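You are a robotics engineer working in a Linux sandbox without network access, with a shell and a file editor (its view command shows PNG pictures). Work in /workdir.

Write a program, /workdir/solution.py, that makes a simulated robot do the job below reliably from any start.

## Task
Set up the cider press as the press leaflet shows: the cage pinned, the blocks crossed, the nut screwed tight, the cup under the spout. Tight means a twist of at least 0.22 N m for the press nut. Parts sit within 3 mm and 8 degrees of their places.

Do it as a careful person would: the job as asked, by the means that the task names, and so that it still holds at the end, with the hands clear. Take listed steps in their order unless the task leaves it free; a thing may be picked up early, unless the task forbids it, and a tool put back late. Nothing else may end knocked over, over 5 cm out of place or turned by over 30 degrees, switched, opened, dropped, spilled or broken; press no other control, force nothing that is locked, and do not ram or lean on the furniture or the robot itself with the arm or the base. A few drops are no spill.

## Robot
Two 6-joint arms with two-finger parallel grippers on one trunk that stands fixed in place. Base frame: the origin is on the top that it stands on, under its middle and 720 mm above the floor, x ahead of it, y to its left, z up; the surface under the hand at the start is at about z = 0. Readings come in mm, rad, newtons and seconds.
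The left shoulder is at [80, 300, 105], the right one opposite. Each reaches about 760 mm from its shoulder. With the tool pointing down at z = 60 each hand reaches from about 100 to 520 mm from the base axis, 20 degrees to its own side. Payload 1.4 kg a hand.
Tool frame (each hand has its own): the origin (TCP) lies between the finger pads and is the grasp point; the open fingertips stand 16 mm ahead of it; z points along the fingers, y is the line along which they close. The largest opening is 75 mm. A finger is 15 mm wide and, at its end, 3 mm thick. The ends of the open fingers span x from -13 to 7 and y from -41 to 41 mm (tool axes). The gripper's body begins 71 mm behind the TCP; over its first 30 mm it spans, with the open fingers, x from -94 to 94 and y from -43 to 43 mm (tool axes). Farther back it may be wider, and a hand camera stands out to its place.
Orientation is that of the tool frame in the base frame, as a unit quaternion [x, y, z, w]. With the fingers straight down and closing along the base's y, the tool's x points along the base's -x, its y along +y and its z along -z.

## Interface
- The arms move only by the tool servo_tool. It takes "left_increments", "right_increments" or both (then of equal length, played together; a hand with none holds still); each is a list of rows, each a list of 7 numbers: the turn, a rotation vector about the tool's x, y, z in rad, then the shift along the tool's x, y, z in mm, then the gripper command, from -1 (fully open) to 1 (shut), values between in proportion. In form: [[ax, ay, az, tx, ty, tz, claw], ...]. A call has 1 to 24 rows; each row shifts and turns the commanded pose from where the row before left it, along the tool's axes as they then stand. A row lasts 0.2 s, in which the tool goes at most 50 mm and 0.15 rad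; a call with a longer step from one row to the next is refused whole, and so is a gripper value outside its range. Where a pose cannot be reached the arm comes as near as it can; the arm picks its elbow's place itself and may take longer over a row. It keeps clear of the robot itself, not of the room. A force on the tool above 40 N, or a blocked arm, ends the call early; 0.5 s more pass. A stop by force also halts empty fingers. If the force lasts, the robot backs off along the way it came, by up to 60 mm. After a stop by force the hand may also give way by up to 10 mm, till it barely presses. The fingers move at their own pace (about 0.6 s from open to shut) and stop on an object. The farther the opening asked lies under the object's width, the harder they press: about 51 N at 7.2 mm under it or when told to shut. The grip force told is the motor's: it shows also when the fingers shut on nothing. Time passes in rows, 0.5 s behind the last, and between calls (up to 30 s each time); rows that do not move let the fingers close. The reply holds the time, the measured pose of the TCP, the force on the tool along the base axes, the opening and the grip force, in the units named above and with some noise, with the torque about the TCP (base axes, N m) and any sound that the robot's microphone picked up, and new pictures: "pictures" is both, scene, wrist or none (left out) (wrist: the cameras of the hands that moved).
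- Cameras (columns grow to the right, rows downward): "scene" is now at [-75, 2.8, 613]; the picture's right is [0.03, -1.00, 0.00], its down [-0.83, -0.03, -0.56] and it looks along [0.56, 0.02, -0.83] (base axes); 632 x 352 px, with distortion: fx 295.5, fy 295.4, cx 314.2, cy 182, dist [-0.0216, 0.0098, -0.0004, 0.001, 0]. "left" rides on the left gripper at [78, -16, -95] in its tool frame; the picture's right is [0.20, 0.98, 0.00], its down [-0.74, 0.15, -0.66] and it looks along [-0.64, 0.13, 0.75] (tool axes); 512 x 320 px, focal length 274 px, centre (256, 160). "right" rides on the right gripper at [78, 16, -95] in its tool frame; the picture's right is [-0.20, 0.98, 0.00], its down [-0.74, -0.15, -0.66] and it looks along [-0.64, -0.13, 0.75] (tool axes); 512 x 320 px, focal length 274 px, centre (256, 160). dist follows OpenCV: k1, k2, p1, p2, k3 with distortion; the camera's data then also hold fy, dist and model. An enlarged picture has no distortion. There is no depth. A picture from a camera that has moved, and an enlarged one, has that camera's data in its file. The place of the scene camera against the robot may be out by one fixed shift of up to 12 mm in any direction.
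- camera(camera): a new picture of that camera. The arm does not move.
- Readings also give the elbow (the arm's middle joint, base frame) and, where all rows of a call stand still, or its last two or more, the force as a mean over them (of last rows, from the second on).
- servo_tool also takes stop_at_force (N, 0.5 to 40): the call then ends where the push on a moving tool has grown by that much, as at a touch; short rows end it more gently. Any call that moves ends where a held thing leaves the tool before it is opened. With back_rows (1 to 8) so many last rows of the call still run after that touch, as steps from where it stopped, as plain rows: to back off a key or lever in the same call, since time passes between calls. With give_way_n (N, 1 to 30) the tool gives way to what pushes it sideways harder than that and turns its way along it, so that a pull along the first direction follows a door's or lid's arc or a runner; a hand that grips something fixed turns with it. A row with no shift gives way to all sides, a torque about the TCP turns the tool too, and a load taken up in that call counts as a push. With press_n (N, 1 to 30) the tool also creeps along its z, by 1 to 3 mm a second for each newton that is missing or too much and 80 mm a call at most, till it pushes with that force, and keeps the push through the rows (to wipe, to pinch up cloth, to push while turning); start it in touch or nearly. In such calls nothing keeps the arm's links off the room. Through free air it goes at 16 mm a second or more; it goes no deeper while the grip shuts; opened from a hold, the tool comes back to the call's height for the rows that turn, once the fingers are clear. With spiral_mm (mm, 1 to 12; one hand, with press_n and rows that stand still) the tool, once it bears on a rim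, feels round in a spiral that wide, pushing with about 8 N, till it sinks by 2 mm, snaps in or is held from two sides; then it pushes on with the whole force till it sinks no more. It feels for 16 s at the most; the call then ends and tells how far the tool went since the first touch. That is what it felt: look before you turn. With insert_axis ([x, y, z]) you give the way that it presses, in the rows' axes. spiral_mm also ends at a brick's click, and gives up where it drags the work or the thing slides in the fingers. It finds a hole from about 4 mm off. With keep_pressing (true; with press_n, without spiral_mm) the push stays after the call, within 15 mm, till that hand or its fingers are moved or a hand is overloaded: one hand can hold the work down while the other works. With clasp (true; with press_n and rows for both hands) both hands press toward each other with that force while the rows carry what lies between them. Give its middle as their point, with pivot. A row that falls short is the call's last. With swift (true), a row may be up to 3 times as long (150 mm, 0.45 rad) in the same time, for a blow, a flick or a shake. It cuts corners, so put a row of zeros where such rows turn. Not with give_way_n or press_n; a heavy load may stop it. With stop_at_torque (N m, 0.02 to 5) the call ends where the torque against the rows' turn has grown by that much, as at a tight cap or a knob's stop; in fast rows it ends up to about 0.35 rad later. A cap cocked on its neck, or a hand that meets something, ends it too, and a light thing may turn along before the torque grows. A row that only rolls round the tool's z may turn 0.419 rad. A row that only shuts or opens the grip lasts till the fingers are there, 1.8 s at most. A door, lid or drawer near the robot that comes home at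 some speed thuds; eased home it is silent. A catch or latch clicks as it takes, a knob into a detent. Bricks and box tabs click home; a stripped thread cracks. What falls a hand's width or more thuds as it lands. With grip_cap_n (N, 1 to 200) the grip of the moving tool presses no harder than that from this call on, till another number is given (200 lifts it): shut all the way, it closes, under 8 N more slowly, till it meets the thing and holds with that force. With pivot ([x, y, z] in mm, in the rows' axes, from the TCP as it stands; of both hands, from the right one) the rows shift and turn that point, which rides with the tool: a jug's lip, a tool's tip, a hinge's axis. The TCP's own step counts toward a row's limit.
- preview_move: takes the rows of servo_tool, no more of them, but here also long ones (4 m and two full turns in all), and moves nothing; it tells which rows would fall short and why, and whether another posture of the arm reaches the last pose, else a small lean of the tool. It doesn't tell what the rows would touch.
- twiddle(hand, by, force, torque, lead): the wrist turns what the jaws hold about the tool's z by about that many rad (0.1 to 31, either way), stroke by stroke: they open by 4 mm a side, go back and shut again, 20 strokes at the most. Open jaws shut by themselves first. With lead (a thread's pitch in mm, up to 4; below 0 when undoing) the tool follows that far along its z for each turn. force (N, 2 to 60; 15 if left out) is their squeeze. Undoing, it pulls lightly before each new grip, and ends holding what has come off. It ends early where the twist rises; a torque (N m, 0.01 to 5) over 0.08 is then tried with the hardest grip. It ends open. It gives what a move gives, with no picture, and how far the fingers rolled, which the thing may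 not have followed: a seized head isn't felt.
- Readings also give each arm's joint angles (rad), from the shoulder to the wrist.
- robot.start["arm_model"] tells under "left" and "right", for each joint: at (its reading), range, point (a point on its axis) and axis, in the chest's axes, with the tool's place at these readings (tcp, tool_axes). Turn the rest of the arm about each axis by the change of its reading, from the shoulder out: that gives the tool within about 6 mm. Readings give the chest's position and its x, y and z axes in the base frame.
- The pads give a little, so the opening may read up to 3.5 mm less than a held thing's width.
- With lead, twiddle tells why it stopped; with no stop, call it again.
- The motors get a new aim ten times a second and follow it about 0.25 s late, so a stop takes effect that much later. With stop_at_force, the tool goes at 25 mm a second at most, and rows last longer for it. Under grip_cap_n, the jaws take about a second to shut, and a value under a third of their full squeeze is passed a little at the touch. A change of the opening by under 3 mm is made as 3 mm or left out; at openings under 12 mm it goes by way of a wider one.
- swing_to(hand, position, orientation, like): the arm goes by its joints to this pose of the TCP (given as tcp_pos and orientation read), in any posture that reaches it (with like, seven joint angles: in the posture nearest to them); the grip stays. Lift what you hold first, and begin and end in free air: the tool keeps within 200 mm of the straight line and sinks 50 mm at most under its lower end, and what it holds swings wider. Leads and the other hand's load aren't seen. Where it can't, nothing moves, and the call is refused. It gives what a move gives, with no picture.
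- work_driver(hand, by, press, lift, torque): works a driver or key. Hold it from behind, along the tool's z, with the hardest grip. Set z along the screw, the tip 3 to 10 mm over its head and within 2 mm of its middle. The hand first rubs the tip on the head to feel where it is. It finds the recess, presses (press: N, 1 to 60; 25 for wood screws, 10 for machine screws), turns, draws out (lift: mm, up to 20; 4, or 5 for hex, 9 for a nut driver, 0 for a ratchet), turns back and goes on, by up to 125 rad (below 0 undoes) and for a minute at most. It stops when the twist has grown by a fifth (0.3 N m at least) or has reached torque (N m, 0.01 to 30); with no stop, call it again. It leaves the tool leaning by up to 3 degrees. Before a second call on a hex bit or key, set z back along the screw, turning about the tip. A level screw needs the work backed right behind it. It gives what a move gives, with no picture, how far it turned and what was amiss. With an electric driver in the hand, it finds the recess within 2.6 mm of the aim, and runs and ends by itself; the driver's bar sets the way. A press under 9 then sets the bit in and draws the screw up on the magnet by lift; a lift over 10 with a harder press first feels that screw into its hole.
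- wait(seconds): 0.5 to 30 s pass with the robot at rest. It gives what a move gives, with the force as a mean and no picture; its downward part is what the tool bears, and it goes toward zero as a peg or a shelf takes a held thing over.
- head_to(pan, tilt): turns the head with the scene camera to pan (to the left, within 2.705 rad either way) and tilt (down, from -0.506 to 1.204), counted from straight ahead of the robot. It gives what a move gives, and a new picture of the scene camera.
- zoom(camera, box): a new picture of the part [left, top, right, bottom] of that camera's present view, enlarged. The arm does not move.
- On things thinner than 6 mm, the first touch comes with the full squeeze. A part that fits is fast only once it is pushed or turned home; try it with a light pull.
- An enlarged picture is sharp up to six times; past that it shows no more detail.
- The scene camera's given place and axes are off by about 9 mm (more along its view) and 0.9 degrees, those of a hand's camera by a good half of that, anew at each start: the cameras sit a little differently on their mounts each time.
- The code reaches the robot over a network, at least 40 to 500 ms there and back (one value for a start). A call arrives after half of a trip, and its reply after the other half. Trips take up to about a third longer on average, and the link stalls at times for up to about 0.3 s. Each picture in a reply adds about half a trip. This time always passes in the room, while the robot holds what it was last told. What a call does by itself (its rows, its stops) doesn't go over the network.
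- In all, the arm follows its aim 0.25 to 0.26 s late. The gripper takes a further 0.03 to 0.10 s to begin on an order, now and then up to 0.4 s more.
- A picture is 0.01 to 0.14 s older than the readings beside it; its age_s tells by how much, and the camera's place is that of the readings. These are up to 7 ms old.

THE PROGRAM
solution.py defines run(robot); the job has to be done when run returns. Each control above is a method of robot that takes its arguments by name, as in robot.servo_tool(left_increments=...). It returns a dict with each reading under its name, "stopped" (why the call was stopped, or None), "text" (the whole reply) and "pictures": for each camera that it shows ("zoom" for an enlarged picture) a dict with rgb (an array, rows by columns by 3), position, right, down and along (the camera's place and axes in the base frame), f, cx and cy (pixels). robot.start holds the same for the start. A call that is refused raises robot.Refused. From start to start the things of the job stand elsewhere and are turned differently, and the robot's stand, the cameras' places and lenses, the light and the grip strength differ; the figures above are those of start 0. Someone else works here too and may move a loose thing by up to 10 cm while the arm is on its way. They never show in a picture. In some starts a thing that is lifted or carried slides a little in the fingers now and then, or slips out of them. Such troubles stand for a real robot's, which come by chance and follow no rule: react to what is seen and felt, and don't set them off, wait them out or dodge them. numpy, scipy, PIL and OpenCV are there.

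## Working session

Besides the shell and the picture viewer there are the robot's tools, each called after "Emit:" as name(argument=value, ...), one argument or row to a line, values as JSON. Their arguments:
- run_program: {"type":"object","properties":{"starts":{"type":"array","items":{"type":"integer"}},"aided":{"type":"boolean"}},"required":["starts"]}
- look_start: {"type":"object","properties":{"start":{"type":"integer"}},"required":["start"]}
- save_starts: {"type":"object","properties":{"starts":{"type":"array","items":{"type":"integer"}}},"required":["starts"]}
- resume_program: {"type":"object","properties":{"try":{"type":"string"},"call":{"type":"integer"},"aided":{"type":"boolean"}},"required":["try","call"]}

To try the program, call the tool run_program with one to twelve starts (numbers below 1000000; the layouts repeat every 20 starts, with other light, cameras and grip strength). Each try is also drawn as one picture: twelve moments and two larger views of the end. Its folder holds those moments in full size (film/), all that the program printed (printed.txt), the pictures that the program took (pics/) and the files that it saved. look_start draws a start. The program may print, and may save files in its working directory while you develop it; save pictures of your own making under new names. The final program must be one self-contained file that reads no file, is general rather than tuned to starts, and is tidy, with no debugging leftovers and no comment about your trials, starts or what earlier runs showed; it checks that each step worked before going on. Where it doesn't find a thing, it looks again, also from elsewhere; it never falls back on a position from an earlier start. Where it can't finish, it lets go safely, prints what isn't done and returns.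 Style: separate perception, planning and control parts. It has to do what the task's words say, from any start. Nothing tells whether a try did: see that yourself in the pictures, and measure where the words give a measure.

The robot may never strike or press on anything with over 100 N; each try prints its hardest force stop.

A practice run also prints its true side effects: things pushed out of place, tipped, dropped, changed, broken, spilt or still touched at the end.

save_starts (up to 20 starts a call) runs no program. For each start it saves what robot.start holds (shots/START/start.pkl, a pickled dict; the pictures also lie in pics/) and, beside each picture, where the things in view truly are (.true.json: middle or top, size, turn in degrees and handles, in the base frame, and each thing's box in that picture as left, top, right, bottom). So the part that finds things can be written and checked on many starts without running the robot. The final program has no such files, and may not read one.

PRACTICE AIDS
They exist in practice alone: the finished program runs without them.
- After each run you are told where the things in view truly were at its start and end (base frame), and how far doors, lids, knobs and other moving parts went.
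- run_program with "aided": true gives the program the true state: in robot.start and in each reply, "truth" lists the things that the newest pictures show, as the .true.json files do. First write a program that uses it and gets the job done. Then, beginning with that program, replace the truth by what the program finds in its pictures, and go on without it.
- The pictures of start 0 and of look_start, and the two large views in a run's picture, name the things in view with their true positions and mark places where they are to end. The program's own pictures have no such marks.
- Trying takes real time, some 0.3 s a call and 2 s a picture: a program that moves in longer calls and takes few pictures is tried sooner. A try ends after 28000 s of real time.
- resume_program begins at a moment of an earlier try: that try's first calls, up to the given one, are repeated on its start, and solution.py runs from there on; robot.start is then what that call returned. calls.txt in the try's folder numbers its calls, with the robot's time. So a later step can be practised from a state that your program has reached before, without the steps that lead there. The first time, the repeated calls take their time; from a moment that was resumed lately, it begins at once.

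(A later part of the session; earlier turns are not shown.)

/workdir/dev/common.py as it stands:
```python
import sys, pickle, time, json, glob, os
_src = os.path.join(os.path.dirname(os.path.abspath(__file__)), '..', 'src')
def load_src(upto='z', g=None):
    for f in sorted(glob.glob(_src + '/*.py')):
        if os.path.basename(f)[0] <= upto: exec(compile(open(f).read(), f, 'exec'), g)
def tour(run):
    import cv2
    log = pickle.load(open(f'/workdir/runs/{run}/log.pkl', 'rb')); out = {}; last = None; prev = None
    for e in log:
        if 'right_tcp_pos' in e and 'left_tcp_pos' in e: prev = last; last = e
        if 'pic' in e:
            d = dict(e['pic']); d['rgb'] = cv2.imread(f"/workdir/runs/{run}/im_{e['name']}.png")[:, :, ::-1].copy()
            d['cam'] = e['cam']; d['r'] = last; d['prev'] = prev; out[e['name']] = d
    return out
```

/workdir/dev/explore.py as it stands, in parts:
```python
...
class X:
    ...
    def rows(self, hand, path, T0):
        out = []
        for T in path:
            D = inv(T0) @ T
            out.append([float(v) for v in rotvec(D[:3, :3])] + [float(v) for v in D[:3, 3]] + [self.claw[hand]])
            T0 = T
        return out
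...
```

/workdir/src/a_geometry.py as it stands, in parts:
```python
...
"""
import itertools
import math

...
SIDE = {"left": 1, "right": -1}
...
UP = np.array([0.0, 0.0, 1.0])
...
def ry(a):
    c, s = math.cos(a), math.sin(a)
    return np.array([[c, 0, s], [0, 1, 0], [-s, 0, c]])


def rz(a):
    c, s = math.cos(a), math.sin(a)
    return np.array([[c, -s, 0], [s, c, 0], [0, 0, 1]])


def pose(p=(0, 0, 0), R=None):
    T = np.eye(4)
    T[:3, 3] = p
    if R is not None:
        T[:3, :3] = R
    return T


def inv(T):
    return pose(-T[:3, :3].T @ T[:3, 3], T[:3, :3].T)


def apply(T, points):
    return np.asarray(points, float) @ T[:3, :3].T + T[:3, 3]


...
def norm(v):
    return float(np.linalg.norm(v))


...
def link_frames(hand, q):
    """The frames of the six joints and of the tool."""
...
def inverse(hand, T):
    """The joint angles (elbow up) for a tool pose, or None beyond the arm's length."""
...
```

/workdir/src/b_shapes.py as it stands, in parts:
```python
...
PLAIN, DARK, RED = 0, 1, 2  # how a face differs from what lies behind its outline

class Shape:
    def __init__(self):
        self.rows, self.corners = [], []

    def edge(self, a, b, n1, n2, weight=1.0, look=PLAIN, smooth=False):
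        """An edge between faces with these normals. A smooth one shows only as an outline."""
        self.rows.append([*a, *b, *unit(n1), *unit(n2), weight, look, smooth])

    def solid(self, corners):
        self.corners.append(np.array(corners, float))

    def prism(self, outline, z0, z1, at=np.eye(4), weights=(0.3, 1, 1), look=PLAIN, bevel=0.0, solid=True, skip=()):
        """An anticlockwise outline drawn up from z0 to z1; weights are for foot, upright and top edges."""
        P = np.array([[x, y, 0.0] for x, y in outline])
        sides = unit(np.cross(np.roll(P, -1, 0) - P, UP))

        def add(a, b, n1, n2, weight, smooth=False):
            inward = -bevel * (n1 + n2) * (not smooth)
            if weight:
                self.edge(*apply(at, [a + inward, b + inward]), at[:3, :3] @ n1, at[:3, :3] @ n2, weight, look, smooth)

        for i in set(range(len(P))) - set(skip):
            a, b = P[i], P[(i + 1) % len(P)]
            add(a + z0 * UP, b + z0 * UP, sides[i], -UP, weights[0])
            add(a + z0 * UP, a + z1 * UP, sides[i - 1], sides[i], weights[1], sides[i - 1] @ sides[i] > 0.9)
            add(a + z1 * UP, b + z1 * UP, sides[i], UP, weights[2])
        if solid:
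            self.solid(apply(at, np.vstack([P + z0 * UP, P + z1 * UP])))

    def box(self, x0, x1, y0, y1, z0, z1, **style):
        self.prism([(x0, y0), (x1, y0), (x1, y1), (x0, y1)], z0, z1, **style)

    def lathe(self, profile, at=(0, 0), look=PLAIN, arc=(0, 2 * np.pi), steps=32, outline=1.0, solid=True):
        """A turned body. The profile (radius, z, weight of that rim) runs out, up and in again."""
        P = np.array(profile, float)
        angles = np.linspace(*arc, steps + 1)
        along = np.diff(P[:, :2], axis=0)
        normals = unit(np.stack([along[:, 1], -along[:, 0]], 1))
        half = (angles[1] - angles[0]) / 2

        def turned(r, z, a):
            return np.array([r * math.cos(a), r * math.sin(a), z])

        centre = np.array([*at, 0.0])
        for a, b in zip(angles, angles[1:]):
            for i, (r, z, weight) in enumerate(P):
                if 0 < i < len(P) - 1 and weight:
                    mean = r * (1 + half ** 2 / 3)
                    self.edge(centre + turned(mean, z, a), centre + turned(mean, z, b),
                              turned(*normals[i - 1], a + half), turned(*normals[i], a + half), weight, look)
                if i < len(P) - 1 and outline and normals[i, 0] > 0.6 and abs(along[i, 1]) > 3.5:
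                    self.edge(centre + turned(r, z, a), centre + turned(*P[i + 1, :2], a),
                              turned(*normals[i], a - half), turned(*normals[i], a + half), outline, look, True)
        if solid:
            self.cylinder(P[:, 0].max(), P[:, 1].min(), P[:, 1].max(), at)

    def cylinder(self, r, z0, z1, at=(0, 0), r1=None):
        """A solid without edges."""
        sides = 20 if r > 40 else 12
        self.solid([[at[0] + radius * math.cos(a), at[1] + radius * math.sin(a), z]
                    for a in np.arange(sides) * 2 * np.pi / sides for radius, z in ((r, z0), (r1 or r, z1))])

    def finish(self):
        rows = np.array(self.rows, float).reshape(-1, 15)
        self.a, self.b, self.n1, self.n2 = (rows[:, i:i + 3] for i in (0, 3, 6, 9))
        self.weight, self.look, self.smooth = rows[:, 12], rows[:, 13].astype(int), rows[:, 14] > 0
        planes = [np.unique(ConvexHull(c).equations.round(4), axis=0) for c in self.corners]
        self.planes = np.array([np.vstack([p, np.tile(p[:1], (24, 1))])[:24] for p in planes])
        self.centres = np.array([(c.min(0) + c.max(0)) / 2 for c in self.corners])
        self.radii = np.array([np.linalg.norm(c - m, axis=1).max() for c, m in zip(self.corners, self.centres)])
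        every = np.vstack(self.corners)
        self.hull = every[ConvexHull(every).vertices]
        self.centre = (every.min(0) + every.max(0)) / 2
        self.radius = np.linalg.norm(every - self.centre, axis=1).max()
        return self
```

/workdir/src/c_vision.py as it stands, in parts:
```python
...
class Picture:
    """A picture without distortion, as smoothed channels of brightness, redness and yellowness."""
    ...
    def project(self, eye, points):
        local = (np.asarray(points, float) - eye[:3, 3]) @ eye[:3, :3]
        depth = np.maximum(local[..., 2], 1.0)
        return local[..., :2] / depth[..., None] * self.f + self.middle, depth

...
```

View /workdir/tmp/m.png

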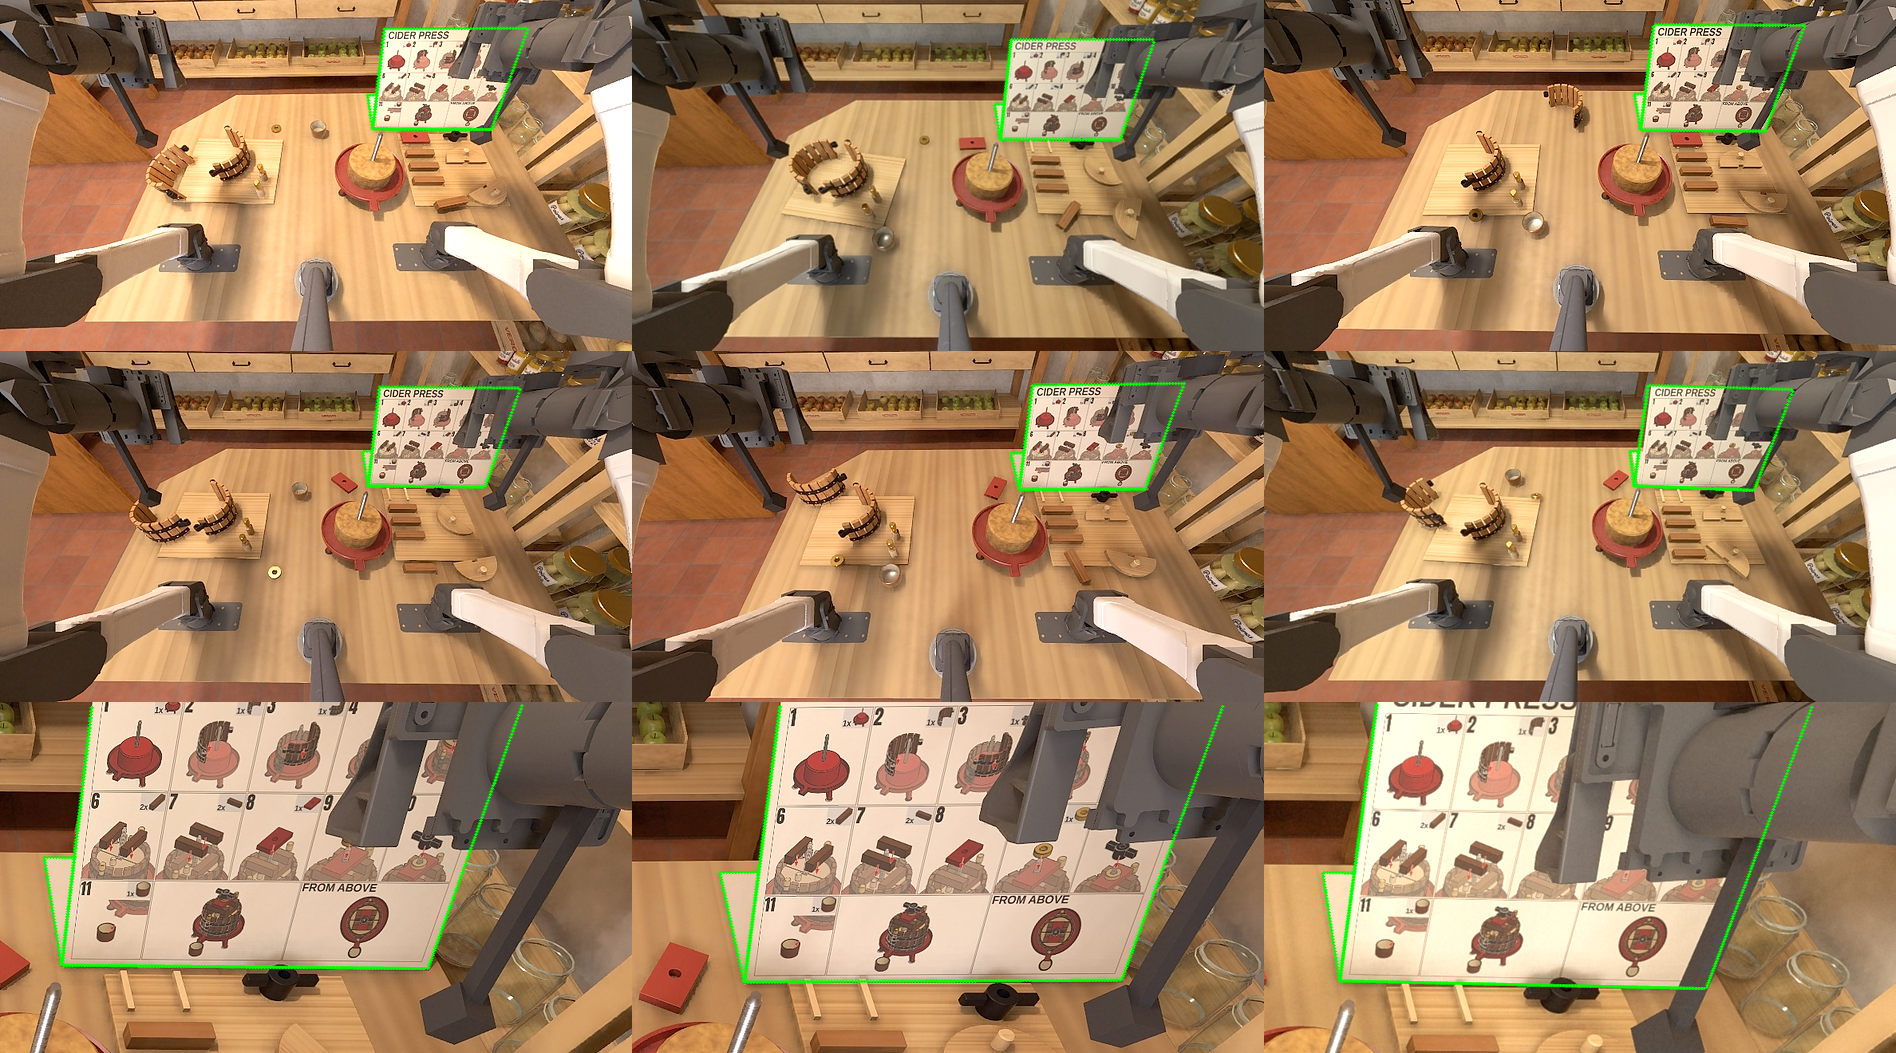

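```bash
cd /workdir; python - <<'EOF'
s=open('src/b_shapes.py').read()
a=s.index('    def cylinder(')
s=s[:a]
s=s.replace("outline=1.0, solid=True):\n        \"\"\"A turned body. The profile","outline=1.0):\n        \"\"\"The edges of a turned body. The profile").replace("""        if solid:
            self.cylinder(P[:, 0].max(), P[:, 1].min(), P[:, 1].max(), at)
""","")
s=s.replace('''class Shape:
    def __init__(self):
        self.rows, self.corners = [], []
''','''class Solids:
    """Convex solids as arrays of corners and of face planes; each has a ball round it and a wanted slack."""

    def __init__(self, corners, planes, centres, radii, slack):
        self.corners, self.planes, self.centres, self.radii, self.slack = corners, planes, centres, radii, slack

    @staticmethod
    def padded(arrays, axis):
        size = max(a.shape[axis] for a in arrays)
        return [np.take(a, np.arange(size) % a.shape[axis], axis) for a in arrays]

    @staticmethod
    def around(clouds, slack):
        planes = [np.unique(ConvexHull(c).equations.round(4), axis=0) for c in clouds]
        centres = np.array([(c.min(0) + c.max(0)) / 2 for c in clouds])
        radii = np.array([np.linalg.norm(c - m, axis=1).max() for c, m in zip(clouds, centres)])
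        return Solids(np.array(Solids.padded(clouds, 0)), np.array(Solids.padded(planes, 0)), centres, radii,
                      np.array(slack, float))

    @staticmethod
    def joined(parts):
        return Solids(np.vstack(Solids.padded([p.corners for p in parts], 1)),
                      np.vstack(Solids.padded([p.planes for p in parts], 1)), np.vstack([p.centres for p in parts]),
                      np.hstack([p.radii for p in parts]), np.hstack([p.slack for p in parts]))

    def at(self, T):
        return Solids(apply(T, self.corners), self.planes @ inv(T), apply(T, self.centres), self.radii, self.slack)

    def gap_to(self, other, most=30.0):
        """A lower bound of the free distance between the two sets, less their slack; `most` at the most."""
        slack = self.slack[:, None] + other.slack
        apart = np.linalg.norm(self.centres[:, None] - other.centres, axis=-1) - self.radii[:, None] - other.radii
        i, k = np.nonzero(apart - slack < most)
        mine, theirs = self.planes[i], other.planes[k]
        gaps = ((theirs[..., :3] @ self.corners[i].transpose(0, 2, 1)).min(2) + theirs[..., 3]).max(1) - slack[i, k]
        near = gaps < most
        back = (mine[near, :, :3] @ other.corners[k[near]].transpose(0, 2, 1)).min(2) + mine[near, :, 3]
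        return np.maximum(gaps[near], back.max(1) - slack[i, k][near]).min(initial=most)

    def hide(self, points, eye_at, margin=0.0):
        """Which points these solids, grown by the margin, hide from the eye."""
        rays = points - eye_at
        along = rays @ (self.centres - eye_at).T
        length = (rays ** 2).sum(1)[:, None]
        share = np.clip(along / length, 0, 1)
        miss = ((self.centres - eye_at) ** 2).sum(1) - 2 * share * along + share ** 2 * length
        ray, solid = np.nonzero(miss < (self.radii + max(margin, 0)) ** 2)
        height = (self.planes[..., :3] @ eye_at + self.planes[..., 3] - margin)[solid]
        rate = (self.planes[solid, :, :3] @ rays[ray, :, None])[..., 0]
        cut = -height / np.where(abs(rate) < 1e-9, 1e-9, rate)
        enter, leave = np.where(rate < 0, cut, 0).max(1), np.where(rate >= 0, cut, 1).min(1)
        result = np.zeros(len(points), bool)
        result[ray[np.maximum(enter, 0) < np.minimum(leave, 1)]] = True
        return result


class Shape:
    def __init__(self):
        self.rows, self.clouds, self.slack = [], [], []
''')
s=s.replace('''    def solid(self, corners):
        self.corners.append(np.array(corners, float))
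''','''    def solid(self, corners, slack=0.0):
        self.clouds.append(np.array(corners, float))
        self.slack.append(slack)

    def brick(self, xs, ys, zs, slack=0.0):
        self.solid(list(itertools.product(xs, ys, zs)), slack)

    def cylinder(self, r, z0, z1, at=(0, 0), r1=None, slack=0.0):
        sides = 16 if r > 40 else 10
        self.solid([[at[0] + radius * math.cos(a), at[1] + radius * math.sin(a), z]
                    for a in np.arange(sides) * 2 * np.pi / sides for radius, z in ((r, z0), (r1 or r, z1))], slack)
''')
s=s.rstrip()+'''

    def finish(self):
        self.rows = rows = np.array(self.rows, float).reshape(-1, 15)
        self.a, self.b, self.n1, self.n2 = (rows[:, i:i + 3] for i in (0, 3, 6, 9))
        self.weight, self.look, self.smooth = rows[:, 12], rows[:, 13].astype(int), rows[:, 14] > 0
        self.solids = Solids.around(self.clouds, self.slack)
        every = np.vstack(self.clouds)
        self.hull = every[ConvexHull(every).vertices]
        self.centre = (every.min(0) + every.max(0)) / 2
        self.radius = np.linalg.norm(every - self.centre, axis=1).max()
        return self


class Group:
    """Several shapes, each at its pose, taken as one."""

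    def __init__(self, members):
        self.a, self.b = (np.vstack([apply(T, getattr(s, end)) for s, T in members]) for end in "ab")
        self.n1, self.n2 = (np.vstack([getattr(s, n) @ T[:3, :3].T for s, T in members]) for n in ("n1", "n2"))
        self.weight, self.look, self.smooth = (np.hstack([getattr(s, name) for s, _ in members])
                                               for name in ("weight", "look", "smooth"))
        self.solids = Solids.joined([s.solids.at(T) for s, T in members])


FLOOR, POMACE, SPINDLE_TOP = 50.5, 108.2, 209.0
EYE_X, EYE_TOP, PIN_SHAFT, KNOB_Y = 86.8, 72.3, 39.1, 34.0
BOARD_TOP, TIP = 10.0, 16.0


def press_shape():
    """The spindle is the z axis and the spout points along -x."""
    s = Shape()
    s.lathe([(0, 45, 0), (99.9, 45, 0.7), (101, 60.35, 0.7), (99.35, 63.1, 0.6), (95.9, 60.8, 0.5), (95.2, FLOOR, 0),
             (0, FLOOR, 0)], look=RED, arc=(-3.017, 3.017), steps=40)
    s.cylinder(98, 0, 50, r1=99)
    for a in np.radians(np.arange(-150, 151, 30)):
        s.solid([[r * math.cos(a + b), r * math.sin(a + b), z]
                 for b in (-0.25, 0.25) for r in (99.5, 101) for z in (50, 60.5)], slack=2)
    s.lathe([(90, FLOOR, 0), (63.2, FLOOR, 0.7), (63.2, 104, 1), (59.1, POMACE, 0.5), (0, POMACE, 0)], steps=40)
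    s.cylinder(63.2, FLOOR, 104)
    s.cylinder(63.2, 104, POMACE, r1=59.1)
    s.lathe([(0, POMACE, 0), (5.6, POMACE, 0), (5.6, 203, 0), (3.85, SPINDLE_TOP, 1), (0, SPINDLE_TOP, 0)], steps=24)
    s.cylinder(5.6, POMACE, 203, slack=1)
    s.cylinder(5.6, 203, SPINDLE_TOP, r1=3.85, slack=2)
    for y in (9.1, -12):
        s.box(-125, -101, y, y + 2.9, 45.2, 58.5, look=RED, weights=(1, 1, 1), skip=(1,))
    s.box(-125, -101, -9.1, 9.1, 45.2, FLOOR, look=RED, weights=(1, 0, 1), skip=(0, 1, 2))
    return s.finish()


def half_shape(eye_foot, eye_top):
    """The cage's axis is the z axis, the staves stand at y > 0 and the eyes lie on the x axis."""
    s = Shape()
    for a in np.radians(np.arange(10, 180, 20)):
        s.box(65.25, 75.27, -9.84, 9.84, 0, 85, at=pose(R=rz(a)), weights=(0.3, 0.6, 1), bevel=0.3)
    angles = np.linspace(0.02, np.pi - 0.02, 19)
    rim = np.column_stack([np.cos(angles), np.sin(angles), 0 * angles])
    for foot, top in ((10, 23.5), (50, 63.6)):
        for a, b in zip(rim, rim[1:]):
            s.edge(76.7 * a + foot * UP, 76.7 * b + foot * UP, a + b, -UP, 1, DARK, True)
            s.edge(75.2 * a + top * UP, 75.2 * b + top * UP, a + b, 0.02 * UP - a - b, 1, DARK, True)
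        for a in np.radians(np.arange(20, 170, 20)):
            s.solid([[r * math.cos(a + b), r * math.sin(a + b), z]
                     for b in (-0.175, 0.175) for r in (75.5, 77.2) for z in (foot, top)])
    for side in (1, -1):
        s.lathe([(0, eye_foot, 0), (8.14, eye_foot, 1), (8.14, eye_top, 1), (5.05, eye_top, 0.5), (4, eye_top - 1.5, 0)],
                at=(side * EYE_X, 0), look=DARK, steps=20)
        s.cylinder(8.14, eye_foot, eye_top, (side * EYE_X, 0))
        s.solid([[side * x, y, z] for x, y in ((77, 4), (74, 21), (92, 7), (85, 3)) for z in (eye_foot, eye_top)])
    return s.finish()


def pin_shape():
    s = Shape()
    s.lathe([(0, 53.3, 0), (8.5, 53.3, 1), (8.5, 68.45, 1), (7, 70, 1), (0, 70, 0)], steps=20)
    s.lathe([(0, PIN_SHAFT, 0), (6.65, PIN_SHAFT, 1), (6.65, 53.3, 0), (0, 53.3, 0)], steps=20)
    s.lathe([(0, 0, 0), (2, 0, 0.7), (3.16, 2.5, 0), (3.16, PIN_SHAFT, 0), (0, PIN_SHAFT, 0)], steps=20)
    s.cylinder(8.5, 53.3, 69.3)
    s.cylinder(6.65, PIN_SHAFT, 53.3)
    s.cylinder(3.16, 0, PIN_SHAFT, r1=3.2)
    return s.finish()


def lid_shape():
    """The straight side runs along the x axis; the knob stands at y > 0."""
    s = Shape()
    arc = [(62.46 * math.cos(a), 62.46 * math.sin(a)) for a in np.linspace(0.0152, np.pi - 0.0152, 21)]
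    notch = [(-7.9, 0.95), (-7.9, 7.9), (7.9, 7.9), (7.9, 0.95)]
    s.prism(arc + notch, 0, 11.1, weights=(0.5, 1, 1), solid=False)
    for piece in (arc[:10] + notch[3:], arc[11:] + notch[:1], arc[9:12] + notch[1:3]):
        s.solid([[x, y, z] for x, y in piece for z in (0, 11.1)])
    s.lathe([(20, 11.1, 0), (7.45, 11.1, 0.7), (7.45, 28.6, 1), (6.34, 31, 0.6), (0, 31, 0)], at=(0, KNOB_Y), steps=20)
    s.cylinder(7.45, 11.1, 29.2, (0, KNOB_Y))
    return s.finish()


def block_shape():
    s = Shape()
    s.box(-44, 44, -11, 11, 0, 22, weights=(0.5, 1, 1), bevel=0.3)
    return s.finish()


def plate_shape():
    s = Shape()
    s.box(-45, 45, -24, 24, 0, 12, weights=(0.7, 1, 1), bevel=0.3, look=RED)
    s.lathe([(20, 12, 0), (7, 12, 1), (7, 0, 0)], steps=20)
    return s.finish()


def washer_shape():
    s = Shape()
    s.lathe([(0, 0.4, 0), (17.44, 0.4, 0.6), (17.44, 9.7, 1), (7.3, 9.7, 1), (7.3, 0, 0)], steps=24)
    s.cylinder(17.6, 0, 10)
    return s.finish()


def nut_shape():
    """The wings lie along the x axis."""
    s = Shape()
    s.lathe([(0, 0.4, 0), (15.44, 0.4, 0.6), (15.44, 25.1, 1), (6, 25.1, 0.7), (6, 0, 0)], steps=24, look=DARK)
    s.cylinder(15.6, 0, 25.5)
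    for a in (0, np.pi):
        s.box(15, 40, -4.8, 4.8, 11.25, 22.3, at=pose(R=rz(a)), weights=(1, 1, 1), look=DARK, bevel=0.3, skip=(3,))
    return s.finish()


def cup_shape(foot=24.5, belly=26.6):
    s = Shape()
    s.lathe([(0, 0.2, 0), (foot, 0.2, 0.3), (belly, 3.4, 0.6), (27.9, 38, 1), (25.15, 38, 1), (24, 4, 0)], steps=24)
    s.cylinder(belly - 1, 1.5, 38, r1=27.9, slack=1)
    return s.finish()


def cage_board_shape():
    s = Shape()
    s.box(-124.5, 124.5, -149.5, 149.5, 0, BOARD_TOP, weights=(0.5, 0, 1))
    for at in PIN_HOLDERS:
        s.lathe([(20, BOARD_TOP, 0), (10.9, BOARD_TOP, 0.5), (10.9, 43.1, 1), (5, 44, 0)], at=at, steps=16)
        s.cylinder(10.9, BOARD_TOP, 43.5, at)
    return s.finish()


def block_board_shape():
    s = Shape()
    s.box(-139.5, 139.5, -134.5, 134.5, 0, BOARD_TOP, weights=(0.5, 0, 1))
    for y in (54.5, 114.5):
        s.box(83, 138.4, y - 3.8, y + 3.8, BOARD_TOP, 17, weights=(0.5, 0, 1))
    return s.finish()


def leaflet_shape():
    s = Shape()
    s.box(0, 1.5, -211, 211, 0, 302.5, at=pose([-96, 0, 3.6], ry(0.527)), weights=(1, 1, 1), solid=False)
    s.box(-94, 97.6, -211, 211, 0, 1.5, weights=(0, 0, 1))
    s.solid([[x, y, z] for x, z in ((-96, 3.6), (56, 265), (58, 263), (50, 3.6)) for y in (-211, 211)], slack=4)
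    return s.finish()


def finger_shape(side):
    """In tool axes, with the gripper shut. The sections are z, front x, inner y, outer y and back x."""
    s = Shape()
    sections = [(TIP, 6.7, 0.27, 2.83, -4), (2.4, 7.1, 0.17, 5.04, -16.1), (-11.8, 7.25, 1.05, 7.53, -29.1),
                (-32, 7.5, 2.28, 15.8, -47.5), (-46, 7.4, 3.1, 21.8, -60.1)]
    rings = [np.array([[front, side * inner, z], [front, side * outer, z], [back, side * outer, z], [back, side * inner, z]])
             for z, front, inner, outer, back in sections]
    for n, (A, B) in enumerate(zip(rings, rings[1:])):
        faces = [side * np.cross(B[k] - A[(k + 1) % 4], B[(k + 1) % 4] - A[k]) for k in range(4)]
        for k in range(4):
            s.edge(A[k], B[k], faces[k - 1], faces[k], 1, DARK, True)
            if n == 0:
                s.edge(A[k], A[(k + 1) % 4], faces[k], UP, 2, DARK, True)
        s.solid(np.vstack([A, B]), slack=(0, 0.5, 1.5, 2)[n])
    s.solid([[x, side * y, z] for x, z in ((7.5, -46), (7.5, -70), (-93, -70), (-93, -47), (-55, -38))
             for y in (3, 27)], slack=3)
    return s.finish()


def palm_solids(hand):
    """In tool axes: the finger rails, the motor, and the camera on its stalk."""
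    s = Shape()
    s.brick((-94, 8), (-45, 45), (-62, -90), slack=3)
    s.cylinder(30, -145, -90, (-44, 0), slack=4)
    s.brick((-20, 85), sorted((6 * SIDE[hand], -22 * SIDE[hand])), (-113, -128), slack=5)
    s.brick((74, 108), sorted((SIDE[hand], -33 * SIDE[hand])), (-97, -130), slack=5)
    return s.finish().solids


def link_solids():
    """The solids that ride with each of the first five joints, in that joint's frame."""
    links = [Shape() for _ in range(5)]
    links[0].brick((-38, 55), (-42, 42), (-60, 36), slack=5)
    links[1].brick((-26, 26), (-30, 30), (30, 200), slack=8)
    links[1].brick((-36, 36), (-46, 46), (185, 300), slack=8)
    links[2].brick((-88, 20), (-36, 36), (-30, 75), slack=8)
    links[2].brick((-84, -36), (-26, 26), (75, 210), slack=8)
    links[2].brick((-92, -28), (-38, 38), (200, 277), slack=8)
    links[3].brick((-85, 34), (-38, 38), (0, 104), slack=6)
    links[4].brick((-42, 42), (-33, 33), (-32, 30), slack=6)
    return [s.finish().solids for s in links]


def stand_solids():
    """The feet of both arms and the column of the head."""
    s = Shape()
    for y in (300, -300):
        s.brick((22, 98), (y - 101, y + 101), (0, 5), slack=2)
        s.brick((22, 98), (y - 40, y + 40), (0, 60), slack=4)
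    s.brick((-150, 20), (-45, 45), (0, 60), slack=10)
    s.brick((-170, -20), (-60, 60), (0, 680), slack=10)
    return s.finish().solids


PIN_HOLDERS = ((-94.5, -109.5), (-39.5, -109.5))
FINGERS = {side: finger_shape(side) for side in (1, -1)}
PALMS = {hand: palm_solids(hand) for hand in SIDE}
LINKS = link_solids()
STAND = stand_solids()


def fingers_shape(gap):
    return Group([(FINGERS[side], pose([0, side * gap / 2, 0])) for side in (1, -1)])


@functools.lru_cache(64)
def gripper_solids(hand, gap):
    return Solids.joined([fingers_shape(gap).solids, PALMS[hand]])


def arm_solids(hand, q):
    return Solids.joined([link.at(F) for link, F in zip(LINKS, link_frames(hand, q))])
'''
open('src/b_shapes.py','w').write(s)
g=open('src/a_geometry.py').read().replace("import itertools\n","import functools\nimport itertools\n"); open('src/a_geometry.py','w').write(g)
EOF
mkdir -p old; cp src/c_vision.py old/; cat > dev/ov.py <<'EOF'
import sys; sys.path.insert(0,'/workdir/dev')
from common import *
load_src('c', globals())
def read_pose(r,h): return pose(r[h+'_tcp_pos'], Rotation.from_quat(r[h+'_orientation']).as_matrix())
def wire(im,P,eye,S,col=(0,255,0),sc=1):
    for c in S.corners:
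        uv,dp=P.project(eye,c)
        if dp.min()>20: cv2.polylines(im,[cv2.convexHull((uv*sc).astype(np.int32))],True,col,1,cv2.LINE_AA)
if __name__=='__main__':
  _,eyes,_=pickle.load(open('/workdir/tmp/cal3.pkl','rb')); ims=[]
  def add(e,eye,r):
    P=Picture(e,'x'); im=cv2.resize(P.rgb[:,:,::-1],None,fx=1.5,fy=1.5); im=np.clip((im/255.)**0.7*270,0,255).astype('u1'); eye=P.told if eye is None else eye
    for h in SIDE:
        T=read_pose(r,h); wire(im,P,eye,gripper_solids(h,round(r[h+'_finger_gap'])).at(T),sc=1.5); wire(im,P,eye,arm_solids(h,inverse(h,T)),(255,255,0),1.5)
    wire(im,P,eye,STAND,(255,0,255),1.5); ims.append(cv2.copyMakeBorder(im,0,528-im.shape[0],0,948-im.shape[1],0))
  t=tour('007_start4'); add(t['s'],eyes[4],t['s']['r'])
  st=pickle.load(open('/workdir/shots/4/start.pkl','rb')); e=st['pictures']['scene']; add(e,Picture(e,'').told@inv(Picture(t['s'],'').told)@eyes[4],st)
  t=tour('006_start2')
  for k in ('side-1','front-1','front1','side1'): add(t[k],None,t[k]['r'])
  cv2.imwrite('/workdir/tmp/m.png',np.vstack([np.hstack(ims[i:i+2]) for i in (0,2,4)]))
EOF
cd dev; python ov.py
```

```text
(no output)
```

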